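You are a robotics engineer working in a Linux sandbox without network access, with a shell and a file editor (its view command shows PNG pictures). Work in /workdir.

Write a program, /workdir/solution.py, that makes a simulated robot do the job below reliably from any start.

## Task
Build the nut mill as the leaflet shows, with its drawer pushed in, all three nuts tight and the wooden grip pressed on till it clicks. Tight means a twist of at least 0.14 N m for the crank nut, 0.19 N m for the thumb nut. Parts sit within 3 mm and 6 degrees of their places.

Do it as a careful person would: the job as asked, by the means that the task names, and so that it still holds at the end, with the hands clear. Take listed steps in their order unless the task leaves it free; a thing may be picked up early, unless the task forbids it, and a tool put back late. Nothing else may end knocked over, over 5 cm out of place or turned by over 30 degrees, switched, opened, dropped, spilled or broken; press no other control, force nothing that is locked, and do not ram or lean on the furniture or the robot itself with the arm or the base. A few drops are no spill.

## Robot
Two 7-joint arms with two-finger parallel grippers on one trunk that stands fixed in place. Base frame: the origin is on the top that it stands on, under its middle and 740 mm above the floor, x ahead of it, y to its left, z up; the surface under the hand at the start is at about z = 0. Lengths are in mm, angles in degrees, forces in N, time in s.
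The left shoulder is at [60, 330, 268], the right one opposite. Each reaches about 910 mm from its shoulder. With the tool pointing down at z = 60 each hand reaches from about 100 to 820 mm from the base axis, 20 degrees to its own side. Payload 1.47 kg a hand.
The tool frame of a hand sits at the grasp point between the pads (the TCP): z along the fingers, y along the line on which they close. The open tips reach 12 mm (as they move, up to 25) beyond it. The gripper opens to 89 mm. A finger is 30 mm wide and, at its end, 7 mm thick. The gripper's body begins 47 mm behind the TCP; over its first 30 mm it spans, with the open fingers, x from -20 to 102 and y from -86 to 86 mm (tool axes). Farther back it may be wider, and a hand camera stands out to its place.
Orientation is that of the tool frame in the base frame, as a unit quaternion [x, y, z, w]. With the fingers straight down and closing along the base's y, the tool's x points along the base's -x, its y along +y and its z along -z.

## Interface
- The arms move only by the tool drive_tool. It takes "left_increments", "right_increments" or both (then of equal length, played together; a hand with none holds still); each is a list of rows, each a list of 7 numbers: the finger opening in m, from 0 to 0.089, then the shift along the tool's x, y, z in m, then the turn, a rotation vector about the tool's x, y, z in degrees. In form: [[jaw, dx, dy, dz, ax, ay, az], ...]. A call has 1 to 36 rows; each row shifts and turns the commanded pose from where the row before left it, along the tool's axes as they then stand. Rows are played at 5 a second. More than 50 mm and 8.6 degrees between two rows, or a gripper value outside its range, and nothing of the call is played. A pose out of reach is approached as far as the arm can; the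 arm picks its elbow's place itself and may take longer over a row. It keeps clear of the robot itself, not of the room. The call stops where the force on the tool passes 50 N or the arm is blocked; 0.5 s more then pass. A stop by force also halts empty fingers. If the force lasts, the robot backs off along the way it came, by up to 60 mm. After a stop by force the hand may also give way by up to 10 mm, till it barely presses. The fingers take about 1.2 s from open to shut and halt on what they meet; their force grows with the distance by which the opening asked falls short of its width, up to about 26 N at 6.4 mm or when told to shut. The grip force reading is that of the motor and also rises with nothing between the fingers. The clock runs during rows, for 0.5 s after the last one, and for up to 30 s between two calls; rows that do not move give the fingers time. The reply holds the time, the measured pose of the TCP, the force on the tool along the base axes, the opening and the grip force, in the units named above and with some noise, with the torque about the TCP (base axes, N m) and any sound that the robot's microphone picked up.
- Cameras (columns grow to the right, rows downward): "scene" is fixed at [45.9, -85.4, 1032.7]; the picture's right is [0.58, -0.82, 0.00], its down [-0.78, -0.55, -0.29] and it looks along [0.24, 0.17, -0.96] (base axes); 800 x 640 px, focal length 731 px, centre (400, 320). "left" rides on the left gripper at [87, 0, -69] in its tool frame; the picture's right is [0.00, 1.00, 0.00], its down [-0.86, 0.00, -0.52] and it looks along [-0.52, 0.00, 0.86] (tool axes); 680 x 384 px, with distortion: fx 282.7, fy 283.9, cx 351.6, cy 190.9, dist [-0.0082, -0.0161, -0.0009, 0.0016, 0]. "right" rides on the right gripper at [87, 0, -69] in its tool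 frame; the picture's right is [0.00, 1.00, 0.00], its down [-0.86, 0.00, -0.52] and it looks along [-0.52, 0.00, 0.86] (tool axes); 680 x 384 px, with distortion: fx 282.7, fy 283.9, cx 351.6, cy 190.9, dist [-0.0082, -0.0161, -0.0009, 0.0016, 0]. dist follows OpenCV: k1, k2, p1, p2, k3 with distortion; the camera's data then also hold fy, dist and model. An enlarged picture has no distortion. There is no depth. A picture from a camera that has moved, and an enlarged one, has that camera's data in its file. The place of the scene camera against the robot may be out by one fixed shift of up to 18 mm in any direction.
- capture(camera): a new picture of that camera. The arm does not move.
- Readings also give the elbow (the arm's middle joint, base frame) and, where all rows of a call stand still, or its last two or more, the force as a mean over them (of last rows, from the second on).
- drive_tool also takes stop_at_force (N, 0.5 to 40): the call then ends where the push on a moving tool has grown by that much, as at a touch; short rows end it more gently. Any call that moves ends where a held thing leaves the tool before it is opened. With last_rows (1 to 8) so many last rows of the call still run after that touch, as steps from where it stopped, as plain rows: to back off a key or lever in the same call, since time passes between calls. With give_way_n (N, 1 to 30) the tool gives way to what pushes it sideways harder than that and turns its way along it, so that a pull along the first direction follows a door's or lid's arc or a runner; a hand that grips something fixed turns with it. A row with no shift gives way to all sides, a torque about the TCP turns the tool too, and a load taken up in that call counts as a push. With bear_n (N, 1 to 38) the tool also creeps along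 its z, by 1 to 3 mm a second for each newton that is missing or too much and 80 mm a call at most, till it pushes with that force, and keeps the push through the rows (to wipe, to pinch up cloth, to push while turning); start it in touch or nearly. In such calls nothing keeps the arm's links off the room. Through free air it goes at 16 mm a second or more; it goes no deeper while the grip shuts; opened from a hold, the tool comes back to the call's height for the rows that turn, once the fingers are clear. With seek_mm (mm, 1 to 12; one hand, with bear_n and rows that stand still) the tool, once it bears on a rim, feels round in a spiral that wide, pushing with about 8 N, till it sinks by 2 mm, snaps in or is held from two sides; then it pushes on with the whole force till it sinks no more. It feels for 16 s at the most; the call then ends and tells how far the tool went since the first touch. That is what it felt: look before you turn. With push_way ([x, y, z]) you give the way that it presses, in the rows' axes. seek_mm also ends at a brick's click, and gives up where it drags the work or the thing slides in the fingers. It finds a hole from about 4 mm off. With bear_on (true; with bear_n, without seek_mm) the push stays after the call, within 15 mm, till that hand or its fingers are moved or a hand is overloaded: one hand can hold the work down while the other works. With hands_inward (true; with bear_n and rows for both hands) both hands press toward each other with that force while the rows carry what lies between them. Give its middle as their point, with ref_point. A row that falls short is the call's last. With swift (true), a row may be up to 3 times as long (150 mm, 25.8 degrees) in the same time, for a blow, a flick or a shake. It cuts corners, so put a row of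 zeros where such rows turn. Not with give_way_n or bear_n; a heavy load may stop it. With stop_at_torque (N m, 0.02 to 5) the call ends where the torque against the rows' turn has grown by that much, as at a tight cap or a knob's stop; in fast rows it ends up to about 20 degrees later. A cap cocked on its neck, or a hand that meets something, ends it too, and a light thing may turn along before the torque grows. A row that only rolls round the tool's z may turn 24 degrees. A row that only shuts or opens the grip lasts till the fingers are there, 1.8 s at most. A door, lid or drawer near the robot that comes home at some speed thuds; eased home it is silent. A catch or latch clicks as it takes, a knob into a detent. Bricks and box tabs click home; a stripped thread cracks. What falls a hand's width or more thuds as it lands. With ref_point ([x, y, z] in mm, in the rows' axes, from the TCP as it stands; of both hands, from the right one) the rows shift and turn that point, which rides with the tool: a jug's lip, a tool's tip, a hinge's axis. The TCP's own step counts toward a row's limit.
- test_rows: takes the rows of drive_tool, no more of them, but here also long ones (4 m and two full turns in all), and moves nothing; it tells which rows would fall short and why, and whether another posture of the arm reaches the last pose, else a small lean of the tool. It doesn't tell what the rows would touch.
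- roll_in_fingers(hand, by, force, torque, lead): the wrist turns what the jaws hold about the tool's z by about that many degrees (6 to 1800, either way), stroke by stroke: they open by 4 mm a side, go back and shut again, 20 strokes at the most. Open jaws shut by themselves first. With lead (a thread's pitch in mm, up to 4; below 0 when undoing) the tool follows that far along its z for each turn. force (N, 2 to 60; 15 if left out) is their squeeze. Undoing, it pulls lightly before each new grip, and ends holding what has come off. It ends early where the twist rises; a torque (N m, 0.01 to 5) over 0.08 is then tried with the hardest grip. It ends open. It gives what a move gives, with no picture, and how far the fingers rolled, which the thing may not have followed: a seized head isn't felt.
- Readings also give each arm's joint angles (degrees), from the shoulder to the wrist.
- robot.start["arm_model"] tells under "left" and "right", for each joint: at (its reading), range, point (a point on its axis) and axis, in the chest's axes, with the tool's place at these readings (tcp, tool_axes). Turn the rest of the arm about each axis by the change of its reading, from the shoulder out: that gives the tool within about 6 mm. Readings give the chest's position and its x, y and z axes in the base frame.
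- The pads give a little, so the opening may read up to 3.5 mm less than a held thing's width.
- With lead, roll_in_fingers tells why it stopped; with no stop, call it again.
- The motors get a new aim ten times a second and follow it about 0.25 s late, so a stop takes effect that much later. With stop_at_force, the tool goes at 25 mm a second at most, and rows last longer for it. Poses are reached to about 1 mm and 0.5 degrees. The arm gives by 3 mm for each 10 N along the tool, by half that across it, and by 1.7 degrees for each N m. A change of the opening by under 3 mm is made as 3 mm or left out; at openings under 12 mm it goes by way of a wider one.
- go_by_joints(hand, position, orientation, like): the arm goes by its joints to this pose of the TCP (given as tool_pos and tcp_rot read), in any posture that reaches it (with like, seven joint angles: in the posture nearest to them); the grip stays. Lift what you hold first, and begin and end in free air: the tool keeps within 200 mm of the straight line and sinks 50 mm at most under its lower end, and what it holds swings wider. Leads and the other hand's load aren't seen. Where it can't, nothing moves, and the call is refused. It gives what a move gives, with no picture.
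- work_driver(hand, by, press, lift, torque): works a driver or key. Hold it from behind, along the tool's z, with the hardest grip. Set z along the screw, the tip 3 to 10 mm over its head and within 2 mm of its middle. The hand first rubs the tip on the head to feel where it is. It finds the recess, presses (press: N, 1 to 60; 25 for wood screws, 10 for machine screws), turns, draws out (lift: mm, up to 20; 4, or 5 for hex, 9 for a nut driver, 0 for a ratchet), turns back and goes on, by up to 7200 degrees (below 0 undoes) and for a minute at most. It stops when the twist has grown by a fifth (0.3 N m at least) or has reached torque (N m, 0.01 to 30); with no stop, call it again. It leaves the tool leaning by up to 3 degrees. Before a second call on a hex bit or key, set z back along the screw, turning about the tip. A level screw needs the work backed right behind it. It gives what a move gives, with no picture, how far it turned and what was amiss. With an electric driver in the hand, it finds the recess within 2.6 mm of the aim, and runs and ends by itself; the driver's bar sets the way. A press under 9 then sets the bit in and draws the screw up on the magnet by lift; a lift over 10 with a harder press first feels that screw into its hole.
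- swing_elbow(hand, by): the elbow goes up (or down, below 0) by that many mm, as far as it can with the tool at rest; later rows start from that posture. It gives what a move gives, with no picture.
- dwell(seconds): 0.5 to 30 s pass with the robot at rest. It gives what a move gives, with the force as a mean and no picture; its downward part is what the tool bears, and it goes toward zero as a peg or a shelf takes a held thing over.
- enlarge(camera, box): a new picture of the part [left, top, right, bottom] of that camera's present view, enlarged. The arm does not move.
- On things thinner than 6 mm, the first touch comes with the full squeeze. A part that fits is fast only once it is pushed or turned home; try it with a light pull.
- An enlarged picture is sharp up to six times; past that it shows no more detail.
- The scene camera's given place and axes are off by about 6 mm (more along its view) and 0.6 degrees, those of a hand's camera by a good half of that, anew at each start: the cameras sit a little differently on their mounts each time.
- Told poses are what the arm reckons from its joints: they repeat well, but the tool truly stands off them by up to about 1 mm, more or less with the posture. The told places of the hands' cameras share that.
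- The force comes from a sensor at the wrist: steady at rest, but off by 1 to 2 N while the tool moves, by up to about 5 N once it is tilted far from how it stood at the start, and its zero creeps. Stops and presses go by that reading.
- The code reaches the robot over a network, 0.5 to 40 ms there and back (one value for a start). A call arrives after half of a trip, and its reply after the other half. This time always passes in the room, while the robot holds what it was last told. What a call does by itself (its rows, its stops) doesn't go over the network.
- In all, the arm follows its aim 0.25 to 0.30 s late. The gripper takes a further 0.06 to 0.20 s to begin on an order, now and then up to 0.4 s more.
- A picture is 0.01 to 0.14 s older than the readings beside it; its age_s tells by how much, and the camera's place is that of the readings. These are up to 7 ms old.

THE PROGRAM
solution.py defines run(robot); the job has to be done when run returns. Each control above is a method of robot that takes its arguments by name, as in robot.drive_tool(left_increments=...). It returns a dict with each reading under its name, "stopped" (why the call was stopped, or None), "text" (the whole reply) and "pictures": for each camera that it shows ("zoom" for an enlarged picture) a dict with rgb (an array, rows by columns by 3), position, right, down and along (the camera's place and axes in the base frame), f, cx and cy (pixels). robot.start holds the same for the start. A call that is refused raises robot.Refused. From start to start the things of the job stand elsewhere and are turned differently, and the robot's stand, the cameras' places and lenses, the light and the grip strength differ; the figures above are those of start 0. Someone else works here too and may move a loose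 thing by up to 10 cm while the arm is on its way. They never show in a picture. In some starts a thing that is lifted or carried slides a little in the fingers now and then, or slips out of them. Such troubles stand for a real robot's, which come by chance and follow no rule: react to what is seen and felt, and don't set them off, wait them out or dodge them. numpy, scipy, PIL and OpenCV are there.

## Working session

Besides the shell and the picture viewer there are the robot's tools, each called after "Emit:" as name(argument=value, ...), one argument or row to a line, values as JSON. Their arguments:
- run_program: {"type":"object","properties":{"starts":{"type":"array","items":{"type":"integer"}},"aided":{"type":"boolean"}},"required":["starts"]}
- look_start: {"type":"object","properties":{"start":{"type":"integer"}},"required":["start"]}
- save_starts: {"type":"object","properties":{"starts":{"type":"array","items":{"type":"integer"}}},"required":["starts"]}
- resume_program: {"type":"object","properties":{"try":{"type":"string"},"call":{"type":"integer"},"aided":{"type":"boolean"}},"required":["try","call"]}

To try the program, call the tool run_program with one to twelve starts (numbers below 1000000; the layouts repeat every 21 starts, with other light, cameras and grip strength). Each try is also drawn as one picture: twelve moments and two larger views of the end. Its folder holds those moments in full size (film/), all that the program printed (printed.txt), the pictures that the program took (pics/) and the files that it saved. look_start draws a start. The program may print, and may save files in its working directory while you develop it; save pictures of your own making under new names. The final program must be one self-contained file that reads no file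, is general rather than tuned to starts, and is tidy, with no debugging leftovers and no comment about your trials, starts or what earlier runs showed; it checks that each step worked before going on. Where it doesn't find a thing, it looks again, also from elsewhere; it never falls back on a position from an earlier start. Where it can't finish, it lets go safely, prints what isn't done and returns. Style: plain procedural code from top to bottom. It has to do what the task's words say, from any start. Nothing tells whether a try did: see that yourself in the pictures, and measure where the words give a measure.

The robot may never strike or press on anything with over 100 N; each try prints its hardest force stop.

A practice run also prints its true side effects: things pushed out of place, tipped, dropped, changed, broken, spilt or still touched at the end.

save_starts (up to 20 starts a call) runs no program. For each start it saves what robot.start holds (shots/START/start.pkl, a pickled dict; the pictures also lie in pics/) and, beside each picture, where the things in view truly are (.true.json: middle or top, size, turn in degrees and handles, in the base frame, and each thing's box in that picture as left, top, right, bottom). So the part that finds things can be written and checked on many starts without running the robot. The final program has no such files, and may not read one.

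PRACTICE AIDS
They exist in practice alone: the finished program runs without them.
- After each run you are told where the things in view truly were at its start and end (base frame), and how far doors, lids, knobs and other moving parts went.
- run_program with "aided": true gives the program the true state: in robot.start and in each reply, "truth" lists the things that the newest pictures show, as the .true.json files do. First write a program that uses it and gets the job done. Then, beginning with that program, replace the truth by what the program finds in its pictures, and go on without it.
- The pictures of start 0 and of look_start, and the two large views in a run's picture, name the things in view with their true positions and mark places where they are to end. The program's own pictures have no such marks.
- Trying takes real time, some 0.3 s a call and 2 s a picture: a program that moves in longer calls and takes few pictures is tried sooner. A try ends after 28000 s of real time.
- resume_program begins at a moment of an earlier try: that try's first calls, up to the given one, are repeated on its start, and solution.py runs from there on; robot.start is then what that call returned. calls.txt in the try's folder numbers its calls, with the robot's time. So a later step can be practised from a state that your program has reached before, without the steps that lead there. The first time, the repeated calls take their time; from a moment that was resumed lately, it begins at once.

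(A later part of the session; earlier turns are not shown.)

```bash
cd /workdir; sed -n 88,100p runs/057_start175/calls.txt | cut -c1-900; grep -v '^ *File\|~~\|\^\^\|refused\|CHECKPOINT' runs/057_start175/log.txt | sed -n 190,270p | cut -c1-190
```

```text
88 108.7 s drive_tool
89 108.7 s test_rows
90 108.8 s enlarge
91 110.0 s drive_tool
92 111.0 s drive_tool
93 115.0 s drive_tool
94 116.7 s drive_tool
95 118.3 s drive_tool
96 120.1 s drive_tool
97 122.7 s drive_tool
98 122.7 s enlarge
99 127.2 s drive_tool
100 129.6 s go_by_joints
STEP shaft 686 MB 337
   measure shaft [384.  445.9  28.6] y-101.7 t102.6 moved [-0.5 -0.8  0. ] 0.6 score ['0.28']
#700 gripped shaft t797 [417.3 377.6  27.6] h-64 F [0.3, -0.6, 0.6] op 9.6 cpu166
   held shaft [-0.2  0.  -0. ]
   peek [  31.7  -30.2 -116.4]
   measure body [333.2 512.2   0. ] y-174.9 t0.0 moved [-0.2 -0.3 -0. ] -0.2 score ['0.25']
   slid? shaft [-0.1 -0.  -0. ] [-0. -0. -0.] ['0.83', '0.71', '0.71', '0.48', '0.52'] 
#713 down shaft short 22.1 t814 [340.4 498.1 153.8] h-64 F [2.8, 0.9, 3.0] op 9.6 cpu170
   slid? shaft [-0.  -0.1 -0. ] [ 0. -0. -0.] ['0.89', '0.69', '0.69', '0.42', '0.42'] 
#719 down shaft short 22.3 t820 [340.1 497.1 154. ] h-64 F [2.7, 1.1, 2.7] op 9.6 cpu170
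   slid? shaft [-0.  -0.1 -0. ] [ 0. -0. -0.] ['0.86', '0.71', '0.71', '0.45', '0.45'] 
#727 down shaft short 22.8 t828 [339.6 498.3 154.5] h-67 F [2.8, 0.9, 2.5] op 9.6 cpu171
   slid? shaft [-0.  -0.1 -0. ] [ 0. -0. -0.] ['0.87', '0.70', '0.70', '0.47', '0.47'] 
#735 down shaft short 22.3 t835 [340.5 498.1 154. ] h-63 F [3.1, 1.4, 3.2] op 9.6 cpu171
   slid? shaft [-0.  -0.1  0. ] [ 0. -0. -0.] ['0.86', '0.70', '0.70', '0.45', '0.45'] 
#743 down shaft short 22.6 t843 [338.6 496.9 154.3] h-66 F [3.0, 1.2, 2.5] op 9.6 cpu172
   slid? shaft [-0.1 -0.  -0. ] [ 0.  0. -0.] ['0.97', '0.85', '0.85', '0.73', '0.52'] 
#753 set down shaft short 11.6 [314.1 438.5  14.5] y-150.0 t90.0 t858 [353.1 374.4  41.5] h-59 F [-0.4, -1.0, -1.4] op 9.6 cpu174
   slid? shaft [ 0.1 -0.1  0.2] [ 0.  -0.1 -0.1] ['0.99', '0.99', '0.99', '0.66', '0.66'] 
#758 set down shaft short 9.4 [374.1 443.5  14.5] y-150.0 t90.0 t864 [411.9 379.4  39.3] h-59 F [-0.1, -0.9, -0.9] op 9.6 cpu175
   slid? shaft [ 0.2 -0.1  0.2] [ 0.  -0.1 -0.1] ['0.91', '0.56', '0.56', '0.40', '0.40'] 
#766 set down shaft short 8.0 [324.1 591.5  14.5] y-30.0 t90.0 t875 [360.2 657.   37.8] h61 F [0.2, -0.5, -0.9] op 9.6 cpu176
   slid? shaft [ 0.2 -0.1  0.3] [ 0.  -0.1 -0. ] ['0.88', '0.53', '0.53', '0.45', '0.44'] 
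#772 set down shaft short 6.4 [259.1 586.5  14.5] y-30.0 t90.0 t883 [294.7 651.5  36.2] h61 F [-0.2, -0.9, -1.1] op 9.6 cpu178
   slid? shaft [ 0.3 -0.1  0.3] [ 0.  -0.2 -0.1] ['0.94', '0.68', '0.68', '0.50', '0.51'] 
#778 set down shaft short 6.2 [230.  568.2  14.5] y-0.0 t90.0 t892 [228.4 643.7  36. ] h91 F [0.1, -0.5, -1.3] op 9.6 cpu179
MISHAP the shaft does not get down to the table
STEP make_safe 779 MB 337
   slid? shaft [ 0.3 -0.1  0.3] [ 0.  -0.2 -0. ] ['0.77', '0.65', '0.65', '0.62', '0.61'] 
   slid? shaft [ 0.2 -0.1  0.3] [ 0.  -0.2 -0.1] ['0.82', '0.64', '0.64', '0.61', '0.61'] 
#786 set down shaft short 3.2 [128.2 585.   14.5] y-90.0 t90.0 t906 [202.7 586.3  33.1] h1 F [-0.2, -0.8, -1.4] op 9.6 cpu181
   examined shaft [128.2 585.   14.5] y-90.0 t90.0 3 [('0.31', '[128.6 583.5  15.9] y61.8 t95.9'), ('0.31', '[128.6 583.5  15.9] y61.8 t95.9')]
STEP survey 797 MB 337
   still there body 0.44 0.2967963379007734
   still there board 0.53 0.3023516302707405
   still there shaft 0.31 1.0086769483222606
   still there hopper 0.37 0.3123766978398795
   still there spacer 1 0.43 0.17896522659390002
   still there spacer 2 0.45 1.2625803454678612
   still there thumb nut 1 0.44 0.33625520005719545
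   still there thumb nut 2 0.37 0.898333404339548
   still there bush 0.48 0.17312697584990044
   still there collar 0.42 0.2177289712784514
   still there crank 0.53 0.41774775937983905
   still there crank nut 0.38 0.22261963664428278
   still there grip 0.40 0.8378489304372494
   still there bar 0.58 0.27281153115891066
STEP shaft 879 MB 338
   measure shaft [129.4 583.9  15.9] y61.4 t95.9 moved [ 0.4 -0.5  0. ] 0.1 score ['0.37']
#894 gripped shaft t1008 [212.7 584.2  26.5] h0 F [0.2, -0.8, 0.5] op 9.6 cpu207
   held shaft [0.1 0.  0. ]
   peek [  18.   -30.  -119.1]
   measure body [333.3 512.5   0. ] y-174.4 t0.0 moved [-0.   0.1 -0. ] 0.1 score ['0.43']
   slid? shaft [-4.7 -0.1  5.2] [0.1 2.9 0.1] ['0.34', '0.49', '0.55', '0.50', '0.50'] 
#912 down shaft short 3.5 t1031 [339.3 491.8 147.5] h-75 F [2.9, 1.5, 3.3] op 9.6 cpu210
   slid? shaft [ 0.  -0.1  0.1] [ 0.  -0.1 -0.1] ['0.79', '0.66', '0.66', '0.50', '0.50'] 
#920 down shaft short -2.6 t1039 [339.8 488.9 141.4] h-80 F [1.1, 3.6, 1.5] op 9.6 cpu211
   seated shaft [ 0.5  0.2 -2.3] tilt 0.0 0.52 1.00
STEP hopper 923 MB 338
   measure hopper [180.5 722.7   0. ] y-0.0 t0.0 moved [ 1.  -1.9  0. ] 0.0 score ['0.72']
#939 gripped hopper t1064 [181.6 725.1  57.7] h75 F [0.9, 0.0, 1.3] op 83.5 cpu212
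   held hopper [0.1 0.2 0.1]
   peek [ 3.9  0.2 -5. ]
   aim ring [333.7 511.6  63.9] y-39.4 t0.0 moved [ 0.4 -0.9 -0. ] 0.0 0.53
   slid? hopper [-0.4  0.1 -0. ] [-0.1 -1.  -0.1] ['1.19', '1.30', '1.30', '1.32', '1.32'] 
#955 down hopper short -0.0 t1085 [335.7 511.5 127.5] h-10 F [-1.0, -1.8, 3.2] op 83.5 cpu214
   seated hopper [-0.   0.4  0.5] tilt 0.0 0.67 0.70
STEP spacer 1 958 MB 338
   measure spacer 1 [460.9 544.4  -0. ] y-0.0 t0.0 moved [-0.1 -1.3 -0. ] 0.0 score ['0.65']
#971 gripped spacer 1 t1104 [461.  544.7  71.5] h60 F [-0.2, -0.5, 0.8] op 19.9 cpu215
   held spacer 1 [-0.1  0.2 -0. ]
   peek [-0.4 30.1 -5.5]
   aim post [390.8 517.5  -0. ] y-174.4 t0.0 moved [-0.3 -0.6  0. ] 0.0 0.74
   slid? spacer 1 [ 0. -0.  0.] [0. 0. 0.] ['1.17', '1.15', '1.15', '0.87', '0.87'] 
#984 down spacer 1 short -2.2 t1118 [391.4 517.7 148.3] h6 F [0.1, -1.0, 0.2] op 19.9 cpu217
   seated spacer 1 [-0.   0.5  0.4] tilt 0.0 0.60 1.00
STEP spacer 2 987 MB 338
   measure spacer 2 [420.4 735.7  -0. ] y-0.0 t0.0 moved [ 0.2 -1.5 -0. ] 0.0 score ['0.72']
#1003 gripped spacer 2 t1138 [420.2 736.6  70.9] h45 F [0.1, -0.8, 0.4] op 19.2 cpu217
   held spacer 2 [-0.1  0.2 -0. ]
   peek [-0.3 29.6 -6.3]
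```

```bash
cd /workdir; cat src/60_handling.py
```

```text
# ---------------------------------------------------------------------------------------------
# Taking and setting down
# ---------------------------------------------------------------------------------------------

# How an upright part is held: the spots, the height of the finger tips there, its width between
# the pads, and the headings of the tool in the part's axes.
ANY_WAY = tuple(range(0, 360, 15))
MIDDLE = ((0, 0),)
HOLDS = {
    'drawer': (((0, -18.5),), 14, 54, (90, 270)),
    'ring': (MIDDLE, 10.5, 48, ANY_WAY),
    'shaft': (MIDDLE, 72, 10, ANY_WAY),
    'hopper': (MIDDLE, 37, 84.5, ANY_WAY),
    'spacer': (MIDDLE, 46, 20, ANY_WAY),
    'bar': (MIDDLE, 1.5, 24, (0, 180)),
    'thumb nut': (MIDDLE, 4, 26, ANY_WAY),
    'bush': (MIDDLE, 2, 24, ANY_WAY),
    'collar': (MIDDLE, 3, 28, ANY_WAY),
    'crank': (((28, 0), (42, 0), (56, 0)), 2, 20, (0, 180)),
    'crank nut': (MIDDLE, 4, 22, ANY_WAY),
    'grip': (MIDDLE, 19, 26, ANY_WAY),
}
# Further holds, which only serve to move a part: the crank's pin and the drawer's rear half.
SPARE_HOLDS = {'crank': (((CRANK_THROW, 0),), 14, 8, (60, 90, 120, 240, 270, 300)), 'drawer': (((0, 10), (0, 36)), 14, 54, (90, 270))}
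# The x, y and z of the spots inside a part that the pads may cover, however it lies.
WAISTS = {
    'drawer': ((-16, 0, 16), (-18, 10, 38), (10, 27)), 'bar': ((-35, 0, 35), (-5, 5), (5,)), 'crank': ((20, 38, 53), (-4, 4), (5,)),
    **{kind: ((0,), (0,), heights) for kind, heights in {
        'ring': (6, 12, 18), 'shaft': (55, 75, 92), 'hopper': (6, 50), 'spacer': (10, 30, 50), 'thumb nut': (7, 13),
        'bush': (5,), 'collar': (5, 10), 'crank nut': (7, 13), 'grip': (25,)}.items()}}
# Every way up that a part can be, by tilt and bearing, as the rotation that turns it so.
WAYS_UP = Rotation.from_euler('zy', [(-turn, -tilt) for tilt in range(0, 181, 5) for turn in range(0, 360, 5)], degrees=True).as_matrix()
# These can be built in from how they lie.
LIE_READY = ('grip', 'shaft')
PITCHES = (0, 15, -15, 30, -30, -37, 45, 60)
# The hopper is held aslant, so that the shaft passes beside the palm.
BUILD_PITCH = {'hopper': 35}


def span_of(name, hold, half=17):
    """The least and the greatest y of the part beside fingers that are twice half wide, for a pose of the tool in the part's axes."""
    x, y, z = carry(inverse(hold), surface(shape_of(name))).T
    beside = y[(np.abs(x) < half) & (z < 26)]
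    return beside.min(initial=0), beside.max(initial=0)


def gape_for(name, hold):
    """The opening in which the fingers go round the part."""
    return np.clip(2 * np.abs(span_of(name, hold)).max() + 9, 17, WIDEST)


def holding_pose(spot, width, heading, pitch, shy=0):
    """The tool's pose with its lowest finger corner level with the spot, and its pads above it or shy of it."""
    axes, tip = tool_axes(heading, pitch), finger_reach(width)
    pad = axes @ (-8 * np.clip(pitch / 30, -1, 1), 0, tip - 6) + spin((0, 0, heading)) @ (shy * np.sign(pitch), 0, 0)
    corner = axes @ (-15.5 * np.sign(pitch), 0, tip)
    return pose_at(np.subtract(spot, (pad[0], pad[1], corner[2])), axes)


def upright_holds(name, pitch):
    """Tool poses, in the part's axes, that hold it as it stands."""
    spots, tips, width, headings = HOLDS[kind_of(name)]
    return [holding_pose((*spot, tips), width, heading, pitch) for spot in spots for heading in headings]


def holds_on(work, name, pitches, makeshift=False, shy=0):
    """Tool poses, in the part's axes, that hold it if it rests ready: the usual ones, or makeshifts for a tight spot."""
    pose, form, kind = pose_of(work, name), shape_of(name), kind_of(name)
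    spots, tips, width, headings = SPARE_HOLDS.get(kind, HOLDS[kind]) if makeshift else HOLDS[kind]
    if tilt_of(pose) < 30:
        holds = [(holding_pose((*spot, 1.5 if makeshift and tips < 5 else tips), width, heading, pitch, shy), spot)
                 for pitch, spot, heading in product(pitches, spots, headings)]
        # The pads have to reach well past the middle of its top, or they squeeze it out.
        return [hold for hold, spot in holds if carry(inverse(hold), (*spot, form['high'][2]))[2] < finger_reach(width) - 3.5]
    if tilt_of(pose) > 125 or kind not in LIE_READY:
        return []
    spots, headings = carry(pose, [(0, 0, min(tips + more, form['high'][2] - 3)) for more in (6, 12)]), (0, 180)
    if makeshift and kind == 'grip':
        spots, headings = [middle_of(form, pose)], (90, 270)
    floor = carry(pose, surface(form))[:, 2].min() + 1.5
    return [inverse(pose) @ holding_pose((x, y, max(floor, z - 9)), width, bearing(pose[:3, 2]) + heading, pitch, shy)
            for pitch, (x, y, z), heading in product(pitches, spots, headings)]


def settling(name):
    """For each way up: how low the part reaches, how roughly it settles, and whether it ends upright (0), lying (1) or over (2)."""
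    form, ups = shape_of(name), WAYS_UP[:, 2]
    if 'settling' not in form:
        grid = np.stack(np.meshgrid(*map(spread, form['low'], form['high'], (1.7, 1.7, 1.7))), -1).reshape(-1, 3)
        lows = np.array([(surface(form) @ up).min() for up in ups])
        heights = ups @ grid[buried(form, grid, 0)].mean(0) - lows
        nearby = [np.flatnonzero(ups @ up > np.cos(np.radians(11))) for up in ups]
        rests = np.array([ways[heights[ways].argmin()] for ways in nearby])
        for _ in range(6):
            rests = rests[rests]
        ends = np.digitize(-np.abs(ups[rests, 2]) if kind_of(name) in TWO_FACED else -ups[rests, 2], (-0.8, 0.8))
        falls = heights - heights[rests] + np.degrees(np.arccos((ups * ups[rests]).sum(1).clip(max=1))) / 8
        form['settling'] = lows, np.where([np.ptp(ends[ways]) for ways in nearby], 1e3, falls), ends
    return form['settling']


def releases(name, hold):
    """Ways (cost, rotation, height) to let go of a part that is held so, for the hand to stay off the table; the best first."""
    (lows, falls, ends), ups, gape = settling(name), WAYS_UP[:, 2], gape_for(name, hold)
    hand = np.vstack([corners(solid, hold) for solid in hand_shape(gape)['solids'] + finger_blocks(gape - 9)[:2]])
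    heights = (lows + 0.8 - (ups @ hand.T).min(1)).clip(0)
    _, rolls, leans = np.degrees(np.arccos((-ups @ hold[:3, :3]).clip(-1, 1))).T
    costs = 50 * ends + falls + heights + (leans / 25) ** 2 + ((rolls - 90) / 20) ** 2 + 4 * ((ups[:, 2] < 1) | (heights > 3))
    best = {np.argmin(costs + 1e3 * (leans > most)) for most in (82, 62, 47, 32)}
    return [(costs[i], WAYS_UP[i], heights[i]) for i in sorted(best, key=costs.__getitem__) if falls[i] + heights[i] < 35]


def release_cost(name, hold):
    return min((cost for cost, _, _ in releases(name, hold)), default=np.inf)


def fallen_holds(work, name):
    """Lists of holds on a part that lies anyhow; those come first from which it can best be stood up."""
    pose, skin, spots = pose_of(work, name), surface(shape_of(name)), list(product(*WAISTS[kind_of(name)]))
    up, turned_part, options = pose[2, :3], kind_of(name) in (*ROUND, 'shaft'), []
    ways = [units(np.cross(UP, up + (1e-6, 0, 0))), UP] if turned_part else np.eye(3)
    for across, spot in product([side * way for way in ways for side in (-1, 1) if abs(way @ up) < 0.55], spots):
        down = units(across * (across @ up) - up)
        level = np.c_[np.cross(across, down), across, down]
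        low, high = span_of(name, pose_at(spot - 20 * down, level), 5)
        width = high - low
        for pitch, aside, depth in product(PITCHES, (0, -9, 9) if turned_part else (0,), (5, 9, 14)):
            hold = pose_at(spot, level @ spin((0, pitch, 0))) @ pose_at((aside, (low + high) / 2, depth - finger_reach(width)))
            if gape_for(name, hold) - 10.5 < width < 86 and extent(hand_shape(width), pose @ hold)[0][2] > 1 and \
                    distance_to(hand_shape(width + 9), carry(inverse(hold), skin)).min() > 1.5:
                options.append((release_cost(name, hold) + (pitch / 35) ** 2 + abs(aside) / 6 + (14 - depth) / 4, hold))
    holds = [hold for _, hold in ranked(options, lambda option: option[0])]
    yaws = ANY_WAY if turned_part and abs(up[2]) > 0.85 else (0,)
    for first, last in ((0, 6), (6, 20), (20, 60), (60, len(holds))):
        group = [turned((0, 0, yaw)) @ hold for hold in holds[first:last] for yaw in yaws]
        yield group[::len(group) // 300 * 6 + 1]
    # As a last resort the fingers come askew, and turn the part as they shut.
    pivot = pose_at(middle_of(shape_of(name), np.eye(4)))
    yield [pivot @ turned(yaw * up) @ inverse(pivot) @ hold for hold in holds[::len(holds) // 60 + 1] for yaw in (-20, 20, -40, 40)]


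def holds_to_move(work, name):
    """Lists of holds in which the part can be moved, the best first."""
    usual = holds_on(work, name, PITCHES)
    yield [hold for hold in usual if release_cost(name, hold) < 50] if tilt_of(pose_of(work, name)) > 30 else []
    yield usual
    for shy in (0, 4, 8, 12):
        yield holds_on(work, name, PITCHES, makeshift=True, shy=shy)
    if tilt_of(pose_of(work, name)) > 5:
        yield from fallen_holds(work, name)


def approach(work, hand, name, holds, suits):
    """Brings the open hand above the part, for the best of the holds that suits; gives that hold."""
    pose, cloud = pose_of(work, name), obstacles(work, [name])
    top = extent(shape_of(name), pose)[1][2]

    def height(hold):
        return top + 25 - extent(hand_shape(gape_for(name, hold)), pose @ hold)[0][2]

    def cost(hold):
        return awkwardness(work, hand, pose @ hold, gape_for(name, hold), cloud, height(hold)) + (180 - tilt_of(pose @ hold)) / 12

    for hold in islice(filter(suits, ranked(holds, cost)), 10):
        park(work, other_hand(hand))
        work['jaw'][hand] = gape_for(name, hold)
        if travel(work, hand, shifted(pose @ hold, height(hold) * way_out(work, pose @ hold)), [pose @ hold]):
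            return hold
    return None


def take(work, hand, name, holds, suits):
    """Picks the part up in one of the holds that suits, if the hand can."""
    for _ in range(3):
        hold, expected = approach(work, hand, name, holds, suits), pose_of(work, name)
        if hold is None:
            return False
        expect(work, hand, name, 7, 7.5)
        goal = pose_of(work, name) @ hold
        if angle_between(goal[:3, 0], (expected @ hold)[:3, 0]) < 20 and \
                fits(work, hand, goal, work['jaw'][hand], obstacles(work, [name])):
            break
    else:
        return False
    up = units(way_out(work, goal) - goal[:3, 1] * goal[2, 1])
    settle(work, hand, shifted(goal, (tool_pose(work, hand)[2, 3] - goal[2, 3] - 18) * up / up[2]), 0.5)
    short = push_to(work, hand, goal, 4)
    if short > 3:
        raise RuntimeError(f'something is in the way of the fingers at the {name}')
    settle(work, hand, shifted(goal, max(short, 0) * up), 0.4)
    work['things'][name] = {'hand': hand, 'in hand': inverse(tool_pose(work, hand)) @ pose_of(work, name), 'doubt': 0}
    work['things'][name]['in hand'][1, 3] = inverse(hold)[1, 3]
    set_jaw(work, hand, 0)
    show(work, hand, 'gripped ' + name)
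    note_held(work, hand, name)
    foot = extent(shape_of(name), pose_of(work, name))[0][2]
    rise(work, hand, np.max(around(obstacles(work), pose_of(work, name)[:3, 3], 12)[:, 2] - foot + 8, initial=35))
    return True


def let_go(work, hand, name, pose):
    """Opens the fingers and lifts them clear of the part, which is to stay at that pose."""
    work['things'][name] = {'pose': pose, 'doubt': 2}
    set_jaw(work, hand, opening_of(work, hand) + 9)
    tips = extent(hand_shape(work['jaw'][hand]), tool_pose(work, hand))[0][2]
    rise(work, hand, max(extent(shape_of(name), pose)[1][2] + 25 - tips, 25))


def gap_map(work, cloud):
    """The level distance from each cell of the table to the cloud or the table's bounds."""
    low, high = work['table']
    free = np.ones(((high - low) / CELL).astype(int) + 1, np.uint8)
    free[[0, -1]] = free[:, [0, -1]] = 0
    free[cell_of(work, cloud)] = 0
    return cv2.distanceTransform(free, cv2.DIST_L2, 5) * CELL


def cell_of(work, points):
    low, high = work['table']
    index = ((points[..., :2].clip(low, high - CELL / 2) - low) / CELL + 0.49).astype(int)
    return index[..., 0], index[..., 1]


def free_places(work, hand, name):
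    """Places where the part may be left for the builder, the best first."""
    cloud = np.vstack([obstacles(work, [name]), work['kept free']])
    cells, form = level_cells(*work['table']), shape_of(name)
    room, tall = (gap_map(work, some)[cell_of(work, cells)] for some in (cloud, cloud[cloud[:, 2] > 100]))
    room -= np.linalg.norm((form['high'] - form['low'])[:2]) / 2
    reach = {arm: np.linalg.norm(cells[..., :2] - work['shoulder'][arm][:2], axis=-1) for arm in HANDS}
    cost = (np.linalg.norm(cells - pose_of(work, name)[:3, 3], axis=-1) / 10 + 2 * (40 - room).clip(0) + (110 - tall).clip(0)
            + (260 - np.minimum(*reach.values())).clip(0) + (np.maximum(reach[hand], reach[work['builder']]) - 560).clip(0) / 2
            + (190 - cells[..., 0]).clip(0))
    cost[room < 14] = np.inf
    places = []
    while len(places) < 8 and np.isfinite(cost.min()):
        places.append(cells[np.unravel_index(cost.argmin(), cost.shape)])
        cost[np.linalg.norm(cells - places[-1], axis=-1) < 50] = np.inf
    return places


def let_settle(work, hand, name, pose):
    """Opens the fingers and draws them back from a part that has yet to settle; then looks how it lies."""
    del work['things'][name]
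    set_jaw(work, hand, opening_of(work, hand) + 9)
    push_to(work, hand, tool_pose(work, hand) @ pose_at((0, 0, -30)), 5)
    rise(work, hand, 70)
    score, pose = examine(work, name, pose)
    if score < FAINT:
        raise RuntimeError(f'the {name} has not stayed where it was put')
    note_pose(work, name, pose, 1)


def go_to_set_down(work, hand, name, suits):
    """Carries the held part over a place where the builder can take it again; gives the pose to let it go in."""
    form, cloud, hold = shape_of(name), obstacles(work), hold_on(work, name)
    wanted = [other for other in upright_holds(name, BUILD_PITCH.get(name, 0))[::-1] if suits(other)]

    def cost(pose):
        easy = tilt_of(pose) > 1 or any(awkwardness(work, work['builder'], pose @ other, gape_for(name, other), cloud) < 3
                                        for other in wanted)
        return awkwardness(work, hand, shifted(pose @ hold, 3 * UP), gape_for(name, hold), cloud, 40) + (0 if easy else 5)

    for (_, axes, height), place in product(releases(name, hold), free_places(work, hand, name)):
        for pose in ranked([resting(form, spin((0, 0, yaw)) @ axes, place + height * UP) for yaw in range(0, 360, 30)], cost)[:2]:
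            if travel(work, hand, shifted(pose @ hold, 30 * UP), [pose @ hold]):
                return pose
    raise RuntimeError(f'there is no place to set the {name} down')


def set_down(work, hand, name, suits=lambda hold: True):
    """Leaves the held part on the table, upright if it can."""
    for _ in range(5):
        pose = go_to_set_down(work, hand, name, suits)
        if not has_slid(work, hand, name):
            short = push_to(work, hand, shifted(pose @ hold_on(work, name), -4 * UP), 3) - 4
            show(work, hand, 'set down %s short %.1f %s' % (name, short, P(pose)))
            if short < 5 and tilt_of(pose) < 1 and pose[2, 3] < 3:
                return let_go(work, hand, name, shifted(pose, -pose[2, 3] * UP))
            if short < 5:
                return let_settle(work, hand, name, pose)
            work['clutter'] = np.vstack([work['clutter'], (*middle_of(shape_of(name), pose)[:2], short, 10)])
            rise(work, hand, 40)
    raise RuntimeError(f'the {name} does not get down to the table')


def move_aside(work, name, suits=lambda hold: True, waiting=()):
    """Moves a part to a free place, with either hand, and first its neighbours if they are in the way."""
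    for _ in range(8):
        for holds in holds_to_move(work, name):
            for hand in (work['builder'], other_hand(work['builder'])):
                if take(work, hand, name, holds, partial(releases, name)):
                    return set_down(work, hand, name, suits)
        skin = carry(pose_of(work, name), surface(shape_of(name)))
        gaps = {other: distance_to(shape_of(other), carry(inverse(pose_of(work, other)), skin)).min()
                for other in loose_parts(work) if other not in (name, *waiting)}
        if min(gaps.values(), default=np.inf) < 50 and len(waiting) < 2:
            move_aside(work, min(gaps, key=gaps.get), waiting=(name, *waiting))
        else:
            # The heights of unknown things are upper bounds; the fingers feel their way where they are lowered.
            near = np.linalg.norm(work['clutter'][:, :2] - skin[:, :2].mean(0), axis=1) < 120
            work['clutter'][near, 2] = work['clutter'][near, 2] / 2 - 6
    raise RuntimeError(f'no hand can take the {name}')


def fetch(work, name, suits):
    """Gets the part into the builder's hand, in a hold that suits."""
    for _ in range(7):
        if name not in work['things']:
            # It may lie hidden under a part that leans on it.
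            for other in loose_parts(work):
                if 8 < tilt_of(pose_of(work, other)) < 30:
                    move_aside(work, other)
            raise RuntimeError(f'the {name} is not to be seen')
        if held_by(work, work['builder']) == name:
            return
        pitches = (BUILD_PITCH.get(name, 0),) if tilt_of(pose_of(work, name)) < 30 else (-30, -15, 0, 45)
        if take(work, work['builder'], name, holds_on(work, name, pitches), suits):
            return
        move_aside(work, name, suits)
    raise RuntimeError(f'the {name} cannot be taken as it has to be held')
```

```bash
cd /workdir; ls runs/057_start175 | tr '\n' ' ' | cut -c1-1500; echo; ls runs/057_start175/pics | wc -l; cat dev/vw.py; sed -n 474,490p runs/057_start175/calls.txt
```

```text
calls.txt film film.png log.txt pics printed.txt solution.py state views 

1062
"""vw.py run cols width id[:names]... : montage of saved views with overlays (run = 029 or 029_start1)"""
exec(open('/workdir/dev/rig.py').read())
sys.path.insert(0,'/workdir/dev'); from mont import mont
def load(run,i):
    fs=sorted(glob.glob(sorted(glob.glob('/workdir/runs/%s*'%run))[0]+'/views/*.pkl')); f=[f for f in fs if int(os.path.basename(f)[:4])>=int(i)][0]
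    d=load_view(f); d['work']=dict(things=d['things'],readings=d['readings']); return d
if __name__=='__main__':
    ims=[]
    for a in sys.argv[4:]:
        i,*names=a.split(':'); d=load(sys.argv[1],i); w=d['work']
        names=list(w['things']) if names==['all'] else [n.replace('_',' ') for n in names]
        im=draw(d['view'],[(shape_of(n),pose_of(w,n)) for n in names if n in w['things'] and len(shape_of(n)['edges'])]); cv2.putText(im,str(d['view']['id']),(5,25),0,.9,(0,255,255),2); ims.append(im)
    mont(ims,'/workdir/dev/m.png',int(sys.argv[2]),int(sys.argv[3]),1)
474 522.2 s drive_tool
475 523.1 s drive_tool
476 524.2 s drive_tool
477 525.1 s drive_tool
478 526.6 s drive_tool
479 526.6 s enlarge
480 528.1 s drive_tool
481 530.3 s go_by_joints
482 532.1 s go_by_joints
483 532.2 s test_rows
484 532.2 s enlarge
485 533.5 s go_by_joints
486 533.5 s test_rows
487 533.5 s enlarge
488 535.5 s drive_tool
489 536.6 s drive_tool
490 537.6 s drive_tool
```

```bash
cd /workdir; cat src/50_looking.py; timeout 100 python dev/vw.py 057_start175 3 600 479:shaft 484:shaft 487:shaft 494:shaft 577:shaft 710:shaft
```

```text
# ---------------------------------------------------------------------------------------------
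# Looking with the hands' cameras
# ---------------------------------------------------------------------------------------------

LEVEL_PLAY = np.array([1, 1, 0, 0, 0, 1.0])


def camera_axes(picture):
    return Rotation.from_matrix(np.array([picture[key] for key in ('right', 'down', 'along')]).T).as_matrix()


def camera_of(work, hand, pose):
    """The hand's camera with the tool at that pose, as a view."""
    picture = work['robot'].start['pictures'][hand]
    return {'pose': pose @ work['mount'][hand] @ work['lens'][hand], 'f': picture['f'], 'rgb': picture['rgb'],
            'centre': np.array([picture['cx'], picture['cy']])}


def enlarged(work, hand, box):
    """A part of the hand camera's picture, as a view."""
    pose = tool_pose(work, hand)
    picture = call(work, 'enlarge', camera=hand, box=[int(value) for value in box])['pictures']['zoom']
    stand = pose_at(pose[:3, 3], camera_axes(picture))
    fingers = shape(finger_blocks(opening_of(work, hand)))
    return {'rgb': picture['rgb'], 'f': picture['f'], 'centre': np.array([picture['cx'], picture['cy']]) - 0.5,
            'hand': hand, 'stand': stand, 'pose': stand @ work['lens'][hand], 'slopes': {},
            'light': work['light'][hand], 'screens': [(fingers, pose)]}


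def look(work, hand, points):
    """A view from the hand's camera, enlarged to the points."""
    camera = camera_of(work, hand, tool_pose(work, hand))
    size = np.array(camera['rgb'].shape[1::-1])
    pixels = project(camera, points)[0].clip(0, size)
    share = np.clip(((np.ptp(pixels, axis=0) + 12) / size).max(), 1 / 6, 1)
    corner = np.clip((pixels.min(0) + pixels.max(0) - share * size) / 2, 0, size * (1 - share))
    return enlarged(work, hand, (*corner, *corner + share * size))


def lens_matrix(view):
    return np.array([[view['f'], 0, view['centre'][0]], [0, view['f'], view['centre'][1]], [0, 0, 1]])


def joined(whole, quarters):
    """The whole view at twice its size, with the enlarged quarters laid over it."""
    view = dict(whole, f=2 * whole['f'], centre=2 * whole['centre'] + 0.5, rgb=cv2.resize(whole['rgb'], None, fx=2, fy=2))
    for quarter in quarters:
        warp = lens_matrix(view) @ view['pose'][:3, :3].T @ quarter['pose'][:3, :3] @ np.linalg.inv(lens_matrix(quarter))
        cv2.warpPerspective(quarter['rgb'], warp, view['rgb'].shape[1::-1], view['rgb'], borderMode=cv2.BORDER_TRANSPARENT)
    return view


def look_wide(work, hand):
    """All that the hand's camera shows, in detail."""
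    height, width = work['robot'].start['pictures'][hand]['rgb'].shape[:2]
    boxes = np.array([(x, y, x + 0.54, y + 0.54) for y in (0, 0.46) for x in (0, 0.46)]) * (width, height, width, height)
    return joined(enlarged(work, hand, (0, 0, width, height)), [enlarged(work, hand, box) for box in boxes])


def find_near(form, pose, views, reach, swing=0, others=(), play=LEVEL_PLAY):
    """Fits a shape that is at most reach and swing (about the vertical) from the pose."""
    poses = [pose_at(pose[:3, 3], spin((0, 0, yaw)) @ pose[:3, :3]) for yaw in spread(-swing, swing, 2.5)]
    grain = max(0.5, reach / 10)
    pose = sweep(form, poses, views, level_grid(reach, grain), grain, others)[0]
    return fit(form, pose, views, play * 2, (2 * grain, 1, 0.6, 0.4, 0.3), others)


def calibrate(work, hand, names, views):
    """Finds how the camera sits on the hand, from views of some things from several sides."""
    views, marks, weights = [view for view in views if view['hand'] == hand], [], []
    for number, name in enumerate(names):
        form, rough, others = form_of(work, name), pose_of(work, name), neighbours(work, name)
        for view in views:
            view = cropped(view, corners(form, rough, 15))
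            if len(visible_edges(form, rough, view, others)[0]) > len(form['edges']) / 5:
                pose, match = find_near(form, rough, [view], 18, 2.5, others, np.array([2, 2, 2, 0.3, 0.3, 2]))
                points, ways, offset, weight, pixel = edge_misses(form, pose, view, 0.4, others)
                sights = points + ways * offset[:, None] - view['pose'][:3, 3]
                planes = ways - sights * ((ways * sights).sum(1) / (sights * sights).sum(1))[:, None]
                marks.append((number, view['stand'], carry(inverse(pose), points), planes @ view['pose'][:3, :3]))
                weights.append(weight * (match > 0.2) / np.hypot(0.7, pixel) ** 2)
    if len(marks) < 3:
        return False

    def guess(x):
        poses = [pose_of(work, name) for name in names]
        return (work['lens'][hand] @ pose_at(x[:3], spin(x[3:6])),
                [shifted(pose, (dx, dy, 0)) @ turned((0, 0, yaw)) for pose, (dx, dy, yaw) in zip(poses, x[6:].reshape(-1, 3))])

    def misses(x):
        lens, poses = guess(x)
        return np.concatenate([(carry(inverse(stand @ lens) @ poses[number], points) * planes).sum(1)
                               for number, stand, points, planes in marks])

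    play = np.array([3, 3, 3, 0.15, 0.15, 0.15] + [0.3 + 10 * work['things'][name]['doubt'] for name in names for _ in range(3)])
    x = np.zeros(len(play))
    for span in (24, 10, 4, 1.5, 0.8):
        rates = np.array([misses(x) - misses(x + 0.01 * way) for way in np.eye(len(x))]).T / 0.01
        x += robust_step(rates, misses(x), np.concatenate(weights), span, play, x)[0]
    work['lens'][hand], poses = guess(x)
    for name, pose in zip(names, poses):
        note_pose(work, name, pose)
    for view in views:
        view['pose'] = view['stand'] @ work['lens'][hand]
    return True


def measure(work, hand, name, reach, swing=0):
    """Looks at a standing thing from where the hand is and corrects its pose; tells whether it is there."""
    kind, form, rough, others = kind_of(name), form_of(work, name), pose_of(work, name), neighbours(work, name)
    views = [look(work, hand, corners(form, rough, reach + 10))]
    swing *= kind not in ROUND or tilt_of(rough) % 179 > 30
    play = np.array([1, 1, 1, 2, 2, 2]) if name == 'crank' else LEVEL_PLAY * (1, 1, 1, 1, 1, swing > 0)
    offers = []
    for start in [rough, half_turned(kind, rough)] if name == 'drawer' and not built(work, name) else [rough]:
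        pose, match = find_near(form, start, views, reach, swing, others, play)
        offers.append((match * (built(work, name) or colour_match(kind, pose, views)), pose))
    score, pose = best_of(offers)
    log('   measure', name, P(pose), pose is not None and 'moved %s %.1f' % ((pose - rough)[:3, 3], wrap(yaw_of(pose) - yaw_of(rough))), 'score', ['%.2f' % o[0] for o in offers])
    if score > 0.16:
        note_pose(work, name, pose)
    return score > 0.16


def expect(work, hand, name, reach=5, swing=0):
    if not measure(work, hand, name, reach, swing):
        if name in PARTS and not built(work, name):
            del work['things'][name]
        raise RuntimeError(f'the {name} is not where it was')


def note_held(work, hand, name):
    """Notes where the part sits between the fingers that have just shut on it, and how it looks there."""
    form, tool, pose = shape_of(name), tool_pose(work, hand), pose_of(work, name)
    view = look(work, hand, corners(form, pose, 12))
    pose = fit(form, pose, [view], np.array([0.4, 0.4, 0.2, 0.3, 0.3, 0.7]))[0]
    log('   held', name, tool[:3, :3].T @ (pose - pose_of(work, name))[:3, 3])
    points, ways, offset, weight, _ = edge_misses(form, pose, view, 0.6)
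    points = points + ways * (offset / (ways * ways).sum(1))[:, None]
    tangents = np.cross(ways, points - view['pose'][:3, 3])
    edges = np.c_[carry(inverse(pose), points), tangents / np.linalg.norm(tangents, axis=1)[:, None] @ pose[:3, :3]]
    work['things'][name].update({'in hand': inverse(tool) @ pose, 'looks': dict(form, solids=[], edges=edges[weight > 0.4])})


def has_slid(work, hand, name):
    """Tells whether the part has moved between the fingers, and notes where it is then."""
    forms, rough, tool = (work['things'][name]['looks'], shape_of(name)), pose_of(work, name), tool_pose(work, hand)
    views = [look(work, hand, corners(forms[0], rough, 12))]
    pads = tool @ pose_at((0, 0, finger_reach(opening_of(work, hand)) - 7))
    slips = [pads @ turned((0, angle, 0)) @ inverse(pads) @ rough for angle in range(-15, 16, 3)]
    offers = [fit(forms[0], rough, views, np.full(6, 0.4), (0.8, 0.5, 0.3))[0]]
    for form in forms:
        for reach in (5, 10):
            pose = sweep(form, slips, views, level_grid(reach, 0.7)[:, (0, 2, 1)] @ tool[:3, :3].T, 0.7)[0]
            offers.append(fit(form, pose, views, np.full(6, 2.0), (1, 0.6, 0.4, 0.3))[0])

    def way(pose):
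        return np.linalg.norm(corners(forms[0], pose) - corners(forms[0], rough), axis=1).mean()

    def worth(pose):
        return sum(fit(form, pose, views, np.full(6, 0.03), (0.3,))[1] for form in forms) - 0.16 * (way(pose) > 1) - way(pose) / 50

    pose = max(offers, key=worth)
    log('   slid?', name, tool[:3, :3].T @ (middle_of(forms[0], pose) - middle_of(forms[0], rough)), tool[:3, :3].T @ spin_of(pose[:3, :3] @ rough[:3, :3].T), ['%.2f' % worth(p) for p in offers], truth_of(work, name))
    if way(pose) > 1:
        work['things'][name]['in hand'] = inverse(tool) @ pose
    return way(pose) > 1
```

View /workdir/dev/m.png

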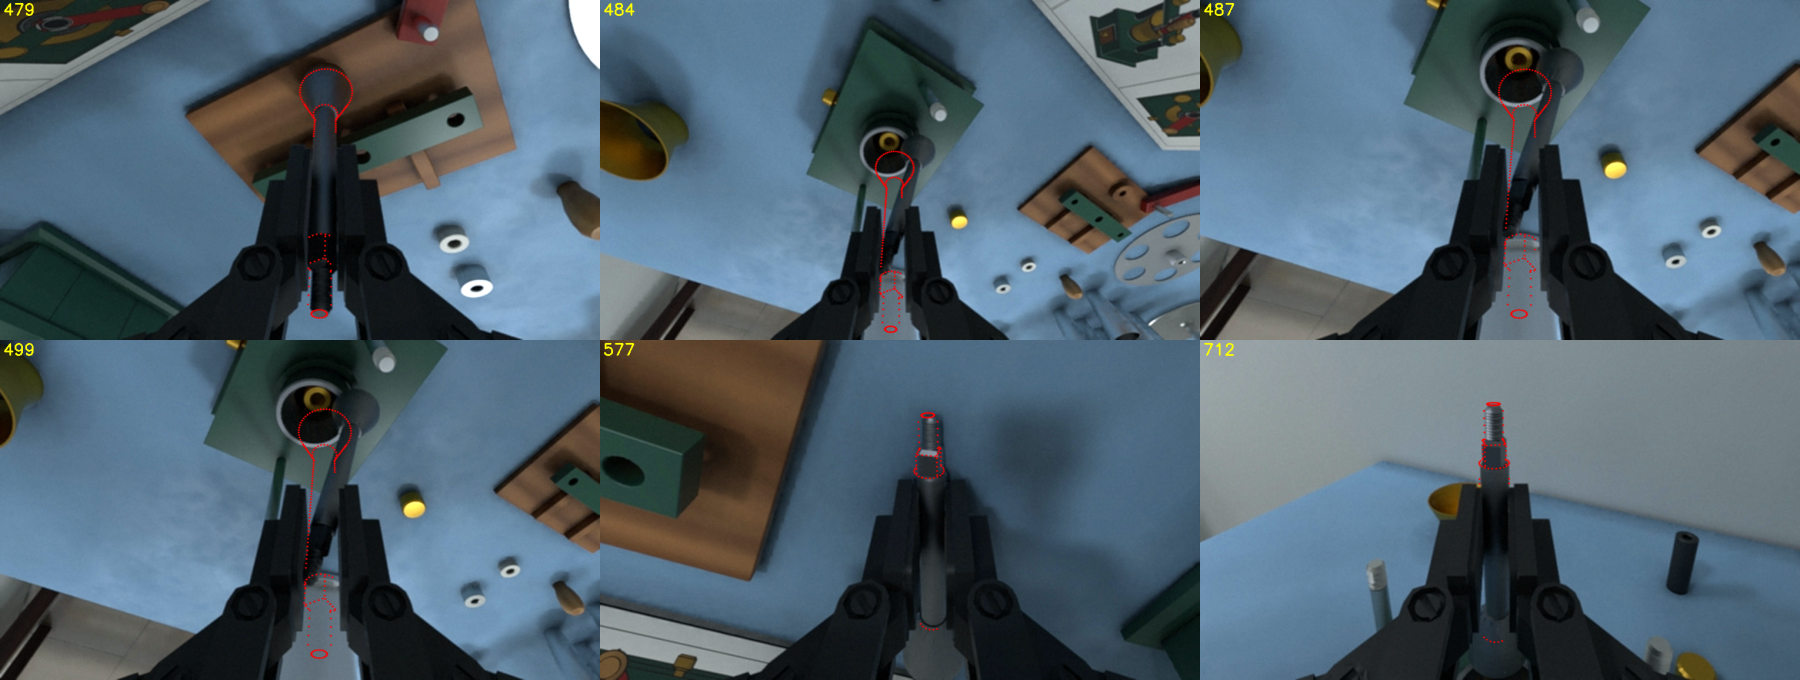

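```bash
cd /workdir; for r in 174 178 180; do echo == $r; grep -v '^ *File\|~~\|\^\^\|refused\|CHECKPOINT\|still there' runs/057_start$r/log.txt | grep -B22 -A16 "MISHAP.*\(does not get down\|too high\)" | cut -c1-175; done
```

```text
== 174
   peek [ 0.1  0.  -5.7]
   aim tip [401.6 347.3  57. ] y-19.4 t0.0 moved [ 0.5  0.5 -0. ] 0.0 0.65
   slid? crank nut [-0.  0. -0.] [-0.  0. -0.] ['1.33', '1.31', '1.31', '1.11', '1.11'] 
#781 down crank nut short -1.4 t1216 [400.7 347.6 205. ] h86 F [0.1, 0.3, -0.1] op 21.1 cpu145
#795 fork short -0.0 t1235 [371.5 270.4 190.7] h56 F [-0.1, 0.6, -0.8] op 25.6 cpu146
#797 rolled [ 16.3 -24.9 -17.3 144.2  -9.   59.9 -59.7] t1244 [400.9 346.7 203.8] h-65 F [0.1, 0.5, 0.1] op 32.9 cpu146
#799 rolled [ 12.8 -24.1 -14.2 143.8  -6.9  60.1 -61.1] t1257 [401.2 345.8 203.2] h-64 F [-0.2, 0.5, -0.1] op 32.9 cpu146
#801 rolled [ 12.2 -24.3 -13.6 144.3  -6.9  59.4 -60.9] t1270 [401.3 345.9 202.8] h-64 F [0.2, 0.7, 0.0] op 32.4 cpu146
#803 rolled [ 11.7 -24.1 -13.2 144.2  -6.7  59.4 -61.4] t1283 [401.7 346.6 202.2] h-64 F [0.1, 0.3, 0.1] op 32.9 cpu146
#806 rolled [ 11.8 -24.4 -13.4 144.5  -6.8  59.2 -61.6] t1297 [400.7 346.5 201.7] h-65 F [-0.1, 0.0, -0.2] op 32.9 cpu146
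#812 rolled [ 11.6 -24.5 -13.  144.7  -6.7  59.  -61.4] t1314 [400.7 345.3 201.7] h-65 F [-0.1, 0.3, -0.1] op 32.9 cpu146
#814 rolled [ 11.  -23.8 -12.5 144.1  -6.2  59.3 -61.5] t1327 [401.9 345.8 201.3] h-64 F [-0.3, 0.5, 0.1] op 32.9 cpu146
#818 rolled [ 10.9 -24.  -12.3 144.6  -6.5  58.9 -61.2] t1342 [401.2 345.7 200. ] h-64 F [-0.2, 0.3, 0.3] op 32.9 cpu146
#823 rolled [ 10.3 -23.6 -12.  144.3  -6.   59.1 -62. ] t1358 [401.5 346.7 199.8] h-64 F [-0.3, 0.2, 0.2] op 32.9 cpu146
#827 rolled [ 10.7 -23.8 -12.1 144.5  -6.2  58.9 -61.9] t1372 [401.5 345.1 199.5] h-65 F [-0.1, 0.2, 0.2] op 32.9 cpu146
#829 rolled [ 10.5 -24.  -12.3 144.8  -6.3  58.7 -61.7] t1386 [400.7 347.  199.1] h-64 F [-0.1, 0.4, 0.1] op 32.9 cpu146
#833 rolled [ 10.3 -23.5 -11.8 144.6  -6.1  58.7 -61.7] t1400 [401.7 345.7 198. ] h-64 F [-0.2, 0.3, 0.4] op 32.9 cpu146
#836 rolled [ 10.4 -23.9 -12.  144.9  -6.1  58.5 -62. ] t1414 [400.6 346.  197.8] h-65 F [-0.1, 0.3, 0.0] op 32.9 cpu146
#842 rolled [ 10.5 -23.8 -12.1 144.7  -6.2  58.7 -61.9] t1431 [401.1 346.1 198.5] h-65 F [-0.3, 0.1, 0.2] op 32.9 cpu146
   #845 roll_in_fingers: stopped: the twist at the wrist rose to the torque asked for
#845 rolled [ -6.3 -23.2   3.9 144.7   0.9  58.5  31.6] t1460 [400.9 345.6 198.1] h35 F [-0.1, 0.2, 0.4] op 32.9 cpu147
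   seated crank nut [ 0.5 -0.8  2.1] tilt 0.0 0.48 1.00
MISHAP the crank nut does not get down and tight
STEP make_safe 855 MB 285
STEP survey 856 MB 285
STEP crank nut 938 MB 341
   crank [401.9 345.4 158.6] y-114.2 t0.3 off [ 1.  -1.2  0.1] 0.40
#946 turned 60 t1539 [448.4 285.2 201.2] h-15 F [0.8, -3.4, 1.2] op 7.9 cpu159
   crank [402.1 345.6 158.5] y-53.9 t0.1 off [ 1.2 -1.  -0. ] 0.72
#974 fork short -0.4 t1581 [446.3 279.9 190.6] h98 F [0.5, -0.1, -0.5] op 25.9 cpu163
   #976 roll_in_fingers: stopped: the twist at the wrist rose to the torque asked for
#976 rolled [  1.2 -23.3  -3.6 144.   -1.8  59.4  37.7] t1596 [401.6 346.6 203. ] h39 F [-0.1, 0.3, 0.0] op 33.6 cpu163
   seated crank nut [ 1.3 -1.7 -1. ] tilt 0.0 0.61 1.00
STEP grip 996 MB 341
   crank [402.7 345.3 158.5] y-57.9 t0.2 off [ 1.8 -1.3  0. ] 0.71
   measure grip [178.7  18.8   9.5] y77.2 t82.0 moved [ 1.2  1.  -0. ] 0.5 score ['0.68']
#1012 gripped grip t1641 [184.8  48.9  31. ] h77 F [0.1, 0.0, 0.3] op 25.6 cpu168
   held grip [0.1 0.  0. ]
   peek [39.9 -0.1 -5.6]
== 178
   aim tip [450.4 244.8  57. ] y-82.2 t0.0 moved [-0.3 -1.2 -0. ] -0.0 0.44
   slid? bush [0. 0. 0.] [-0. -0.  0.] ['1.24', '0.94', '0.94', '0.90', '0.90'] 
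#695 down bush short -0.1 t1218 [450.5 244.6 160. ] h-83 F [-1.1, 0.3, 4.4] op 22.8 cpu127
   seated bush [ 0.5  0.1 -0.8] tilt 0.0 0.57 1.00
STEP collar 698 MB 276
   measure collar [298.7 431.8   0. ] y-5.0 t0.0 moved [-1.3  1.8  0. ] 0.0 score ['0.72']
#709 gripped collar t1235 [298.4 431.6  27.8] h25 F [0.1, 0.1, -0.2] op 27.0 cpu128
   held collar [ 0.4 -0.1  0.1]
   peek [  0.7 -29.1  -6.4]
   aim tip [451.3 245.8  57. ] y-82.2 t0.0 moved [ 0.9  1.  -0. ] -0.0 0.60
   slid? collar [-0.4 -0.   0.4] [-0.1 -0.2  0. ] ['1.70', '1.70', '1.70', '1.68', '1.68'] 
#724 down collar short -0.0 t1250 [450.4 245.6 172. ] h-7 F [0.2, 0.2, 0.3] op 27.0 cpu130
   seated collar [-0.1 -0.4  0.1] tilt 0.0 0.71 1.00
STEP crank 727 MB 276
   measure crank [246.7   1.6   0.2] y142.3 t0.2 moved [ 0.8  0.3 -0.1] -0.3 score ['0.78']
#737 gripped crank t1265 [224.3  19.1  27.1] h-38 F [0.1, 0.5, 0.0] op 20.1 cpu131
   held crank [ 0.1 -0.1  0. ]
   peek [ -0.1   0.  -40.3]
   aim tip [449.7 246.2  57. ] y-94.7 t0.0 moved [-1.6  0.4 -0. ] -12.5 0.61
   slid? crank [-0.2 -0.1 -0. ] [ 0.1  0.2 -0.2] ['1.21', '1.22', '1.22', '0.83', '0.83'] 
#753 down crank short 0.9 t1281 [448.9 218.1 187.6] h85 F [-0.2, 0.0, 0.2] op 20.1 cpu132
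   seated crank [ 0.5 -0.   6.5] tilt 0.6 0.32 1.00
MISHAP the crank stands too high
STEP make_safe 756 MB 276
STEP survey 757 MB 276
STEP crank 839 MB 336
   measure crank [449.2 242.1 163.4] y-93.7 t2.0 moved [-0.9 -3.2 -0.1] 0.8 score ['0.52']
#849 gripped crank t1349 [445.9 199.3 189.2] h-94 F [0.4, -0.2, -0.1] op 19.8 cpu143
   held crank [-0. -0. -0.]
   peek [-60.3  29.7  -5.7]
   aim tip [450.3 244.6  57. ] y-100.1 t0.0 moved [ 0.9 -0.7 -0. ] -5.0 0.52
   slid? crank [ 0.  -0.1  0. ] [-0.   0.  -0.1] ['0.79', '0.72', '0.72', '0.58', '0.58'] 
#863 down crank short 9.1 t1362 [442.8 202.4 195.8] h-100 F [0.4, 0.3, -1.9] op 20.1 cpu144
   slid? crank [0.1 0.2 0.1] [ 0. -0.  0.] ['0.66', '0.60', '0.60', '0.63', '0.52'] 
#871 down crank short 8.4 t1370 [451.9 200.9 195.1] h-88 F [0.2, -0.1, -0.8] op 20.1 cpu144
   slid? crank [ 0.  -0.3  0.1] [-0.  -0.  -0.2] ['0.73', '0.64', '0.64', '0.51', '0.32'] 
#879 down crank short 8.6 t1378 [434.7 206.3 195.3] h-112 F [-0.9, -0.7, 0.3] op 20.1 cpu145
   slid? crank [ 0.  -0.2  0.1] [-0.  -0.  -0.2] ['0.60', '0.56', '0.56', '0.48', '0.44'] 
#887 down crank short 9.1 t1387 [462.  203.2 195.8] h-76 F [0.3, -0.5, 0.1] op 20.1 cpu146
== 180
   measure body [436.6 413.3   0. ] y-175.5 t0.0 moved [-0.8  1.   0. ] -0.0 score ['0.47']
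   slid? ring [-0.2  0.   0.2] [ 0.1 -0.1  0. ] ['1.29', '1.30', '1.30', '1.29', '1.29'] 
#260 down ring short 0.5 t304 [437.1 412.4  98. ] h20 F [-0.2, -0.1, -1.5] op 48.0 cpu131
   seated ring [ 0.2 -0.5 -0.5] tilt 0.0 0.49 0.85
STEP shaft 263 MB 338
   measure shaft [488.6 235.2  11. ] y-92.4 t0.0 moved [-1.   0.1  0. ] -2.5 score ['0.58']
#271 gripped shaft t318 [489.1 235.3 108. ] h43 F [-0.3, 0.0, 0.2] op 9.6 cpu132
   held shaft [-0.1 -0.4 -0. ]
   peek [ 0.1 -0.9 -6.3]
   measure body [437.3 413.5   0. ] y-174.8 t0.0 moved [0.7 0.2 0. ] 0.6 score ['0.43']
   slid? shaft [ 0.1 -0.1 -0. ] [ 0.1  0.2 -0. ] ['0.83', '0.84', '0.84', '0.65', '0.65'] 
#286 down shaft short 0.1 t332 [437.9 412.9 154.1] h20 F [-0.9, -0.2, 2.7] op 9.6 cpu134
   seated shaft [-0. -0.  1.] tilt 0.0 0.52 1.00
STEP hopper 289 MB 338
   measure hopper [367.2 797.8   0. ] y-0.0 t0.0 moved [-0.7  1.2  0. ] 0.0 score ['0.75']
#299 gripped hopper t350 [368.2 799.4  57.6] h60 F [-0.1, -0.1, 1.8] op 83.6 cpu135
   held hopper [ 0.1 -0.4  0.1]
   peek [ 2.8 -1.  -4.6]
   aim ring [437.9 413.1  63.9] y-39.8 t0.0 moved [ 0.7 -0.4  0. ] 0.0 0.66
   slid? hopper [-0.2  0.1  1.3] [-0.1  1.  -0.1] ['0.91', '1.17', '1.17', '1.16', '1.16'] 
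#315 down hopper short 0.2 t370 [438.5 413.2 128.5] h20 F [-1.1, 0.1, 3.4] op 83.6 cpu137
   seated hopper [-0.2  0.5  2.8] tilt 0.0 0.42 1.00
MISHAP the hopper stands too high
STEP make_safe 318 MB 338
STEP survey 319 MB 338
STEP hopper 399 MB 339
   measure hopper [436.3 413.8  72.8] y-39.8 t0.0 moved [-1.2  1.8  0. ] 0.0 score ['0.48']
#413 gripped hopper t438 [438.9 414.8 130.7] h20 F [-1.6, -0.8, 4.7] op 83.6 cpu148
   held hopper [-0.1  0.  -0.1]
   peek [ 3.7  0.5 -4.5]
   aim ring [436.9 413.9  63.9] y-40.4 t0.0 moved [-1.3  1.2 -0. ] 0.0 0.59
   slid? hopper [-0.1 -0.1 -0. ] [-0.   0.1 -0. ] ['1.05', '1.03', '1.03', '0.81', '0.81'] 
#430 down hopper short 4.0 t461 [434.9 415.4 131.5] h139 F [0.7, -0.6, 1.7] op 83.6 cpu150
   slid? hopper [-0.1  0.  -0.1] [-0.   0.1 -0. ] ['0.99', '0.66', '0.66', '0.69', '0.69'] 
#436 down hopper short 3.7 t466 [436.1 416.1 131.2] h140 F [-0.3, -0.4, 1.9] op 83.6 cpu151
   slid? hopper [-0.1 -0.1 -0.1] [0.  0.1 0. ] ['1.00', '0.69', '0.69', '0.72', '0.72'] 
#444 down hopper short 3.5 t474 [435.4 414.4 131. ] h140 F [-0.4, 0.2, 1.9] op 83.6 cpu152
   slid? hopper [-0.1  0.  -0.1] [-0.   0.1 -0. ] ['0.99', '0.70', '0.70', '0.50', '0.50'] 
#452 down hopper short 3.5 t482 [434.9 415.1 131. ] h139 F [0.7, -0.4, 2.0] op 83.6 cpu153
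```

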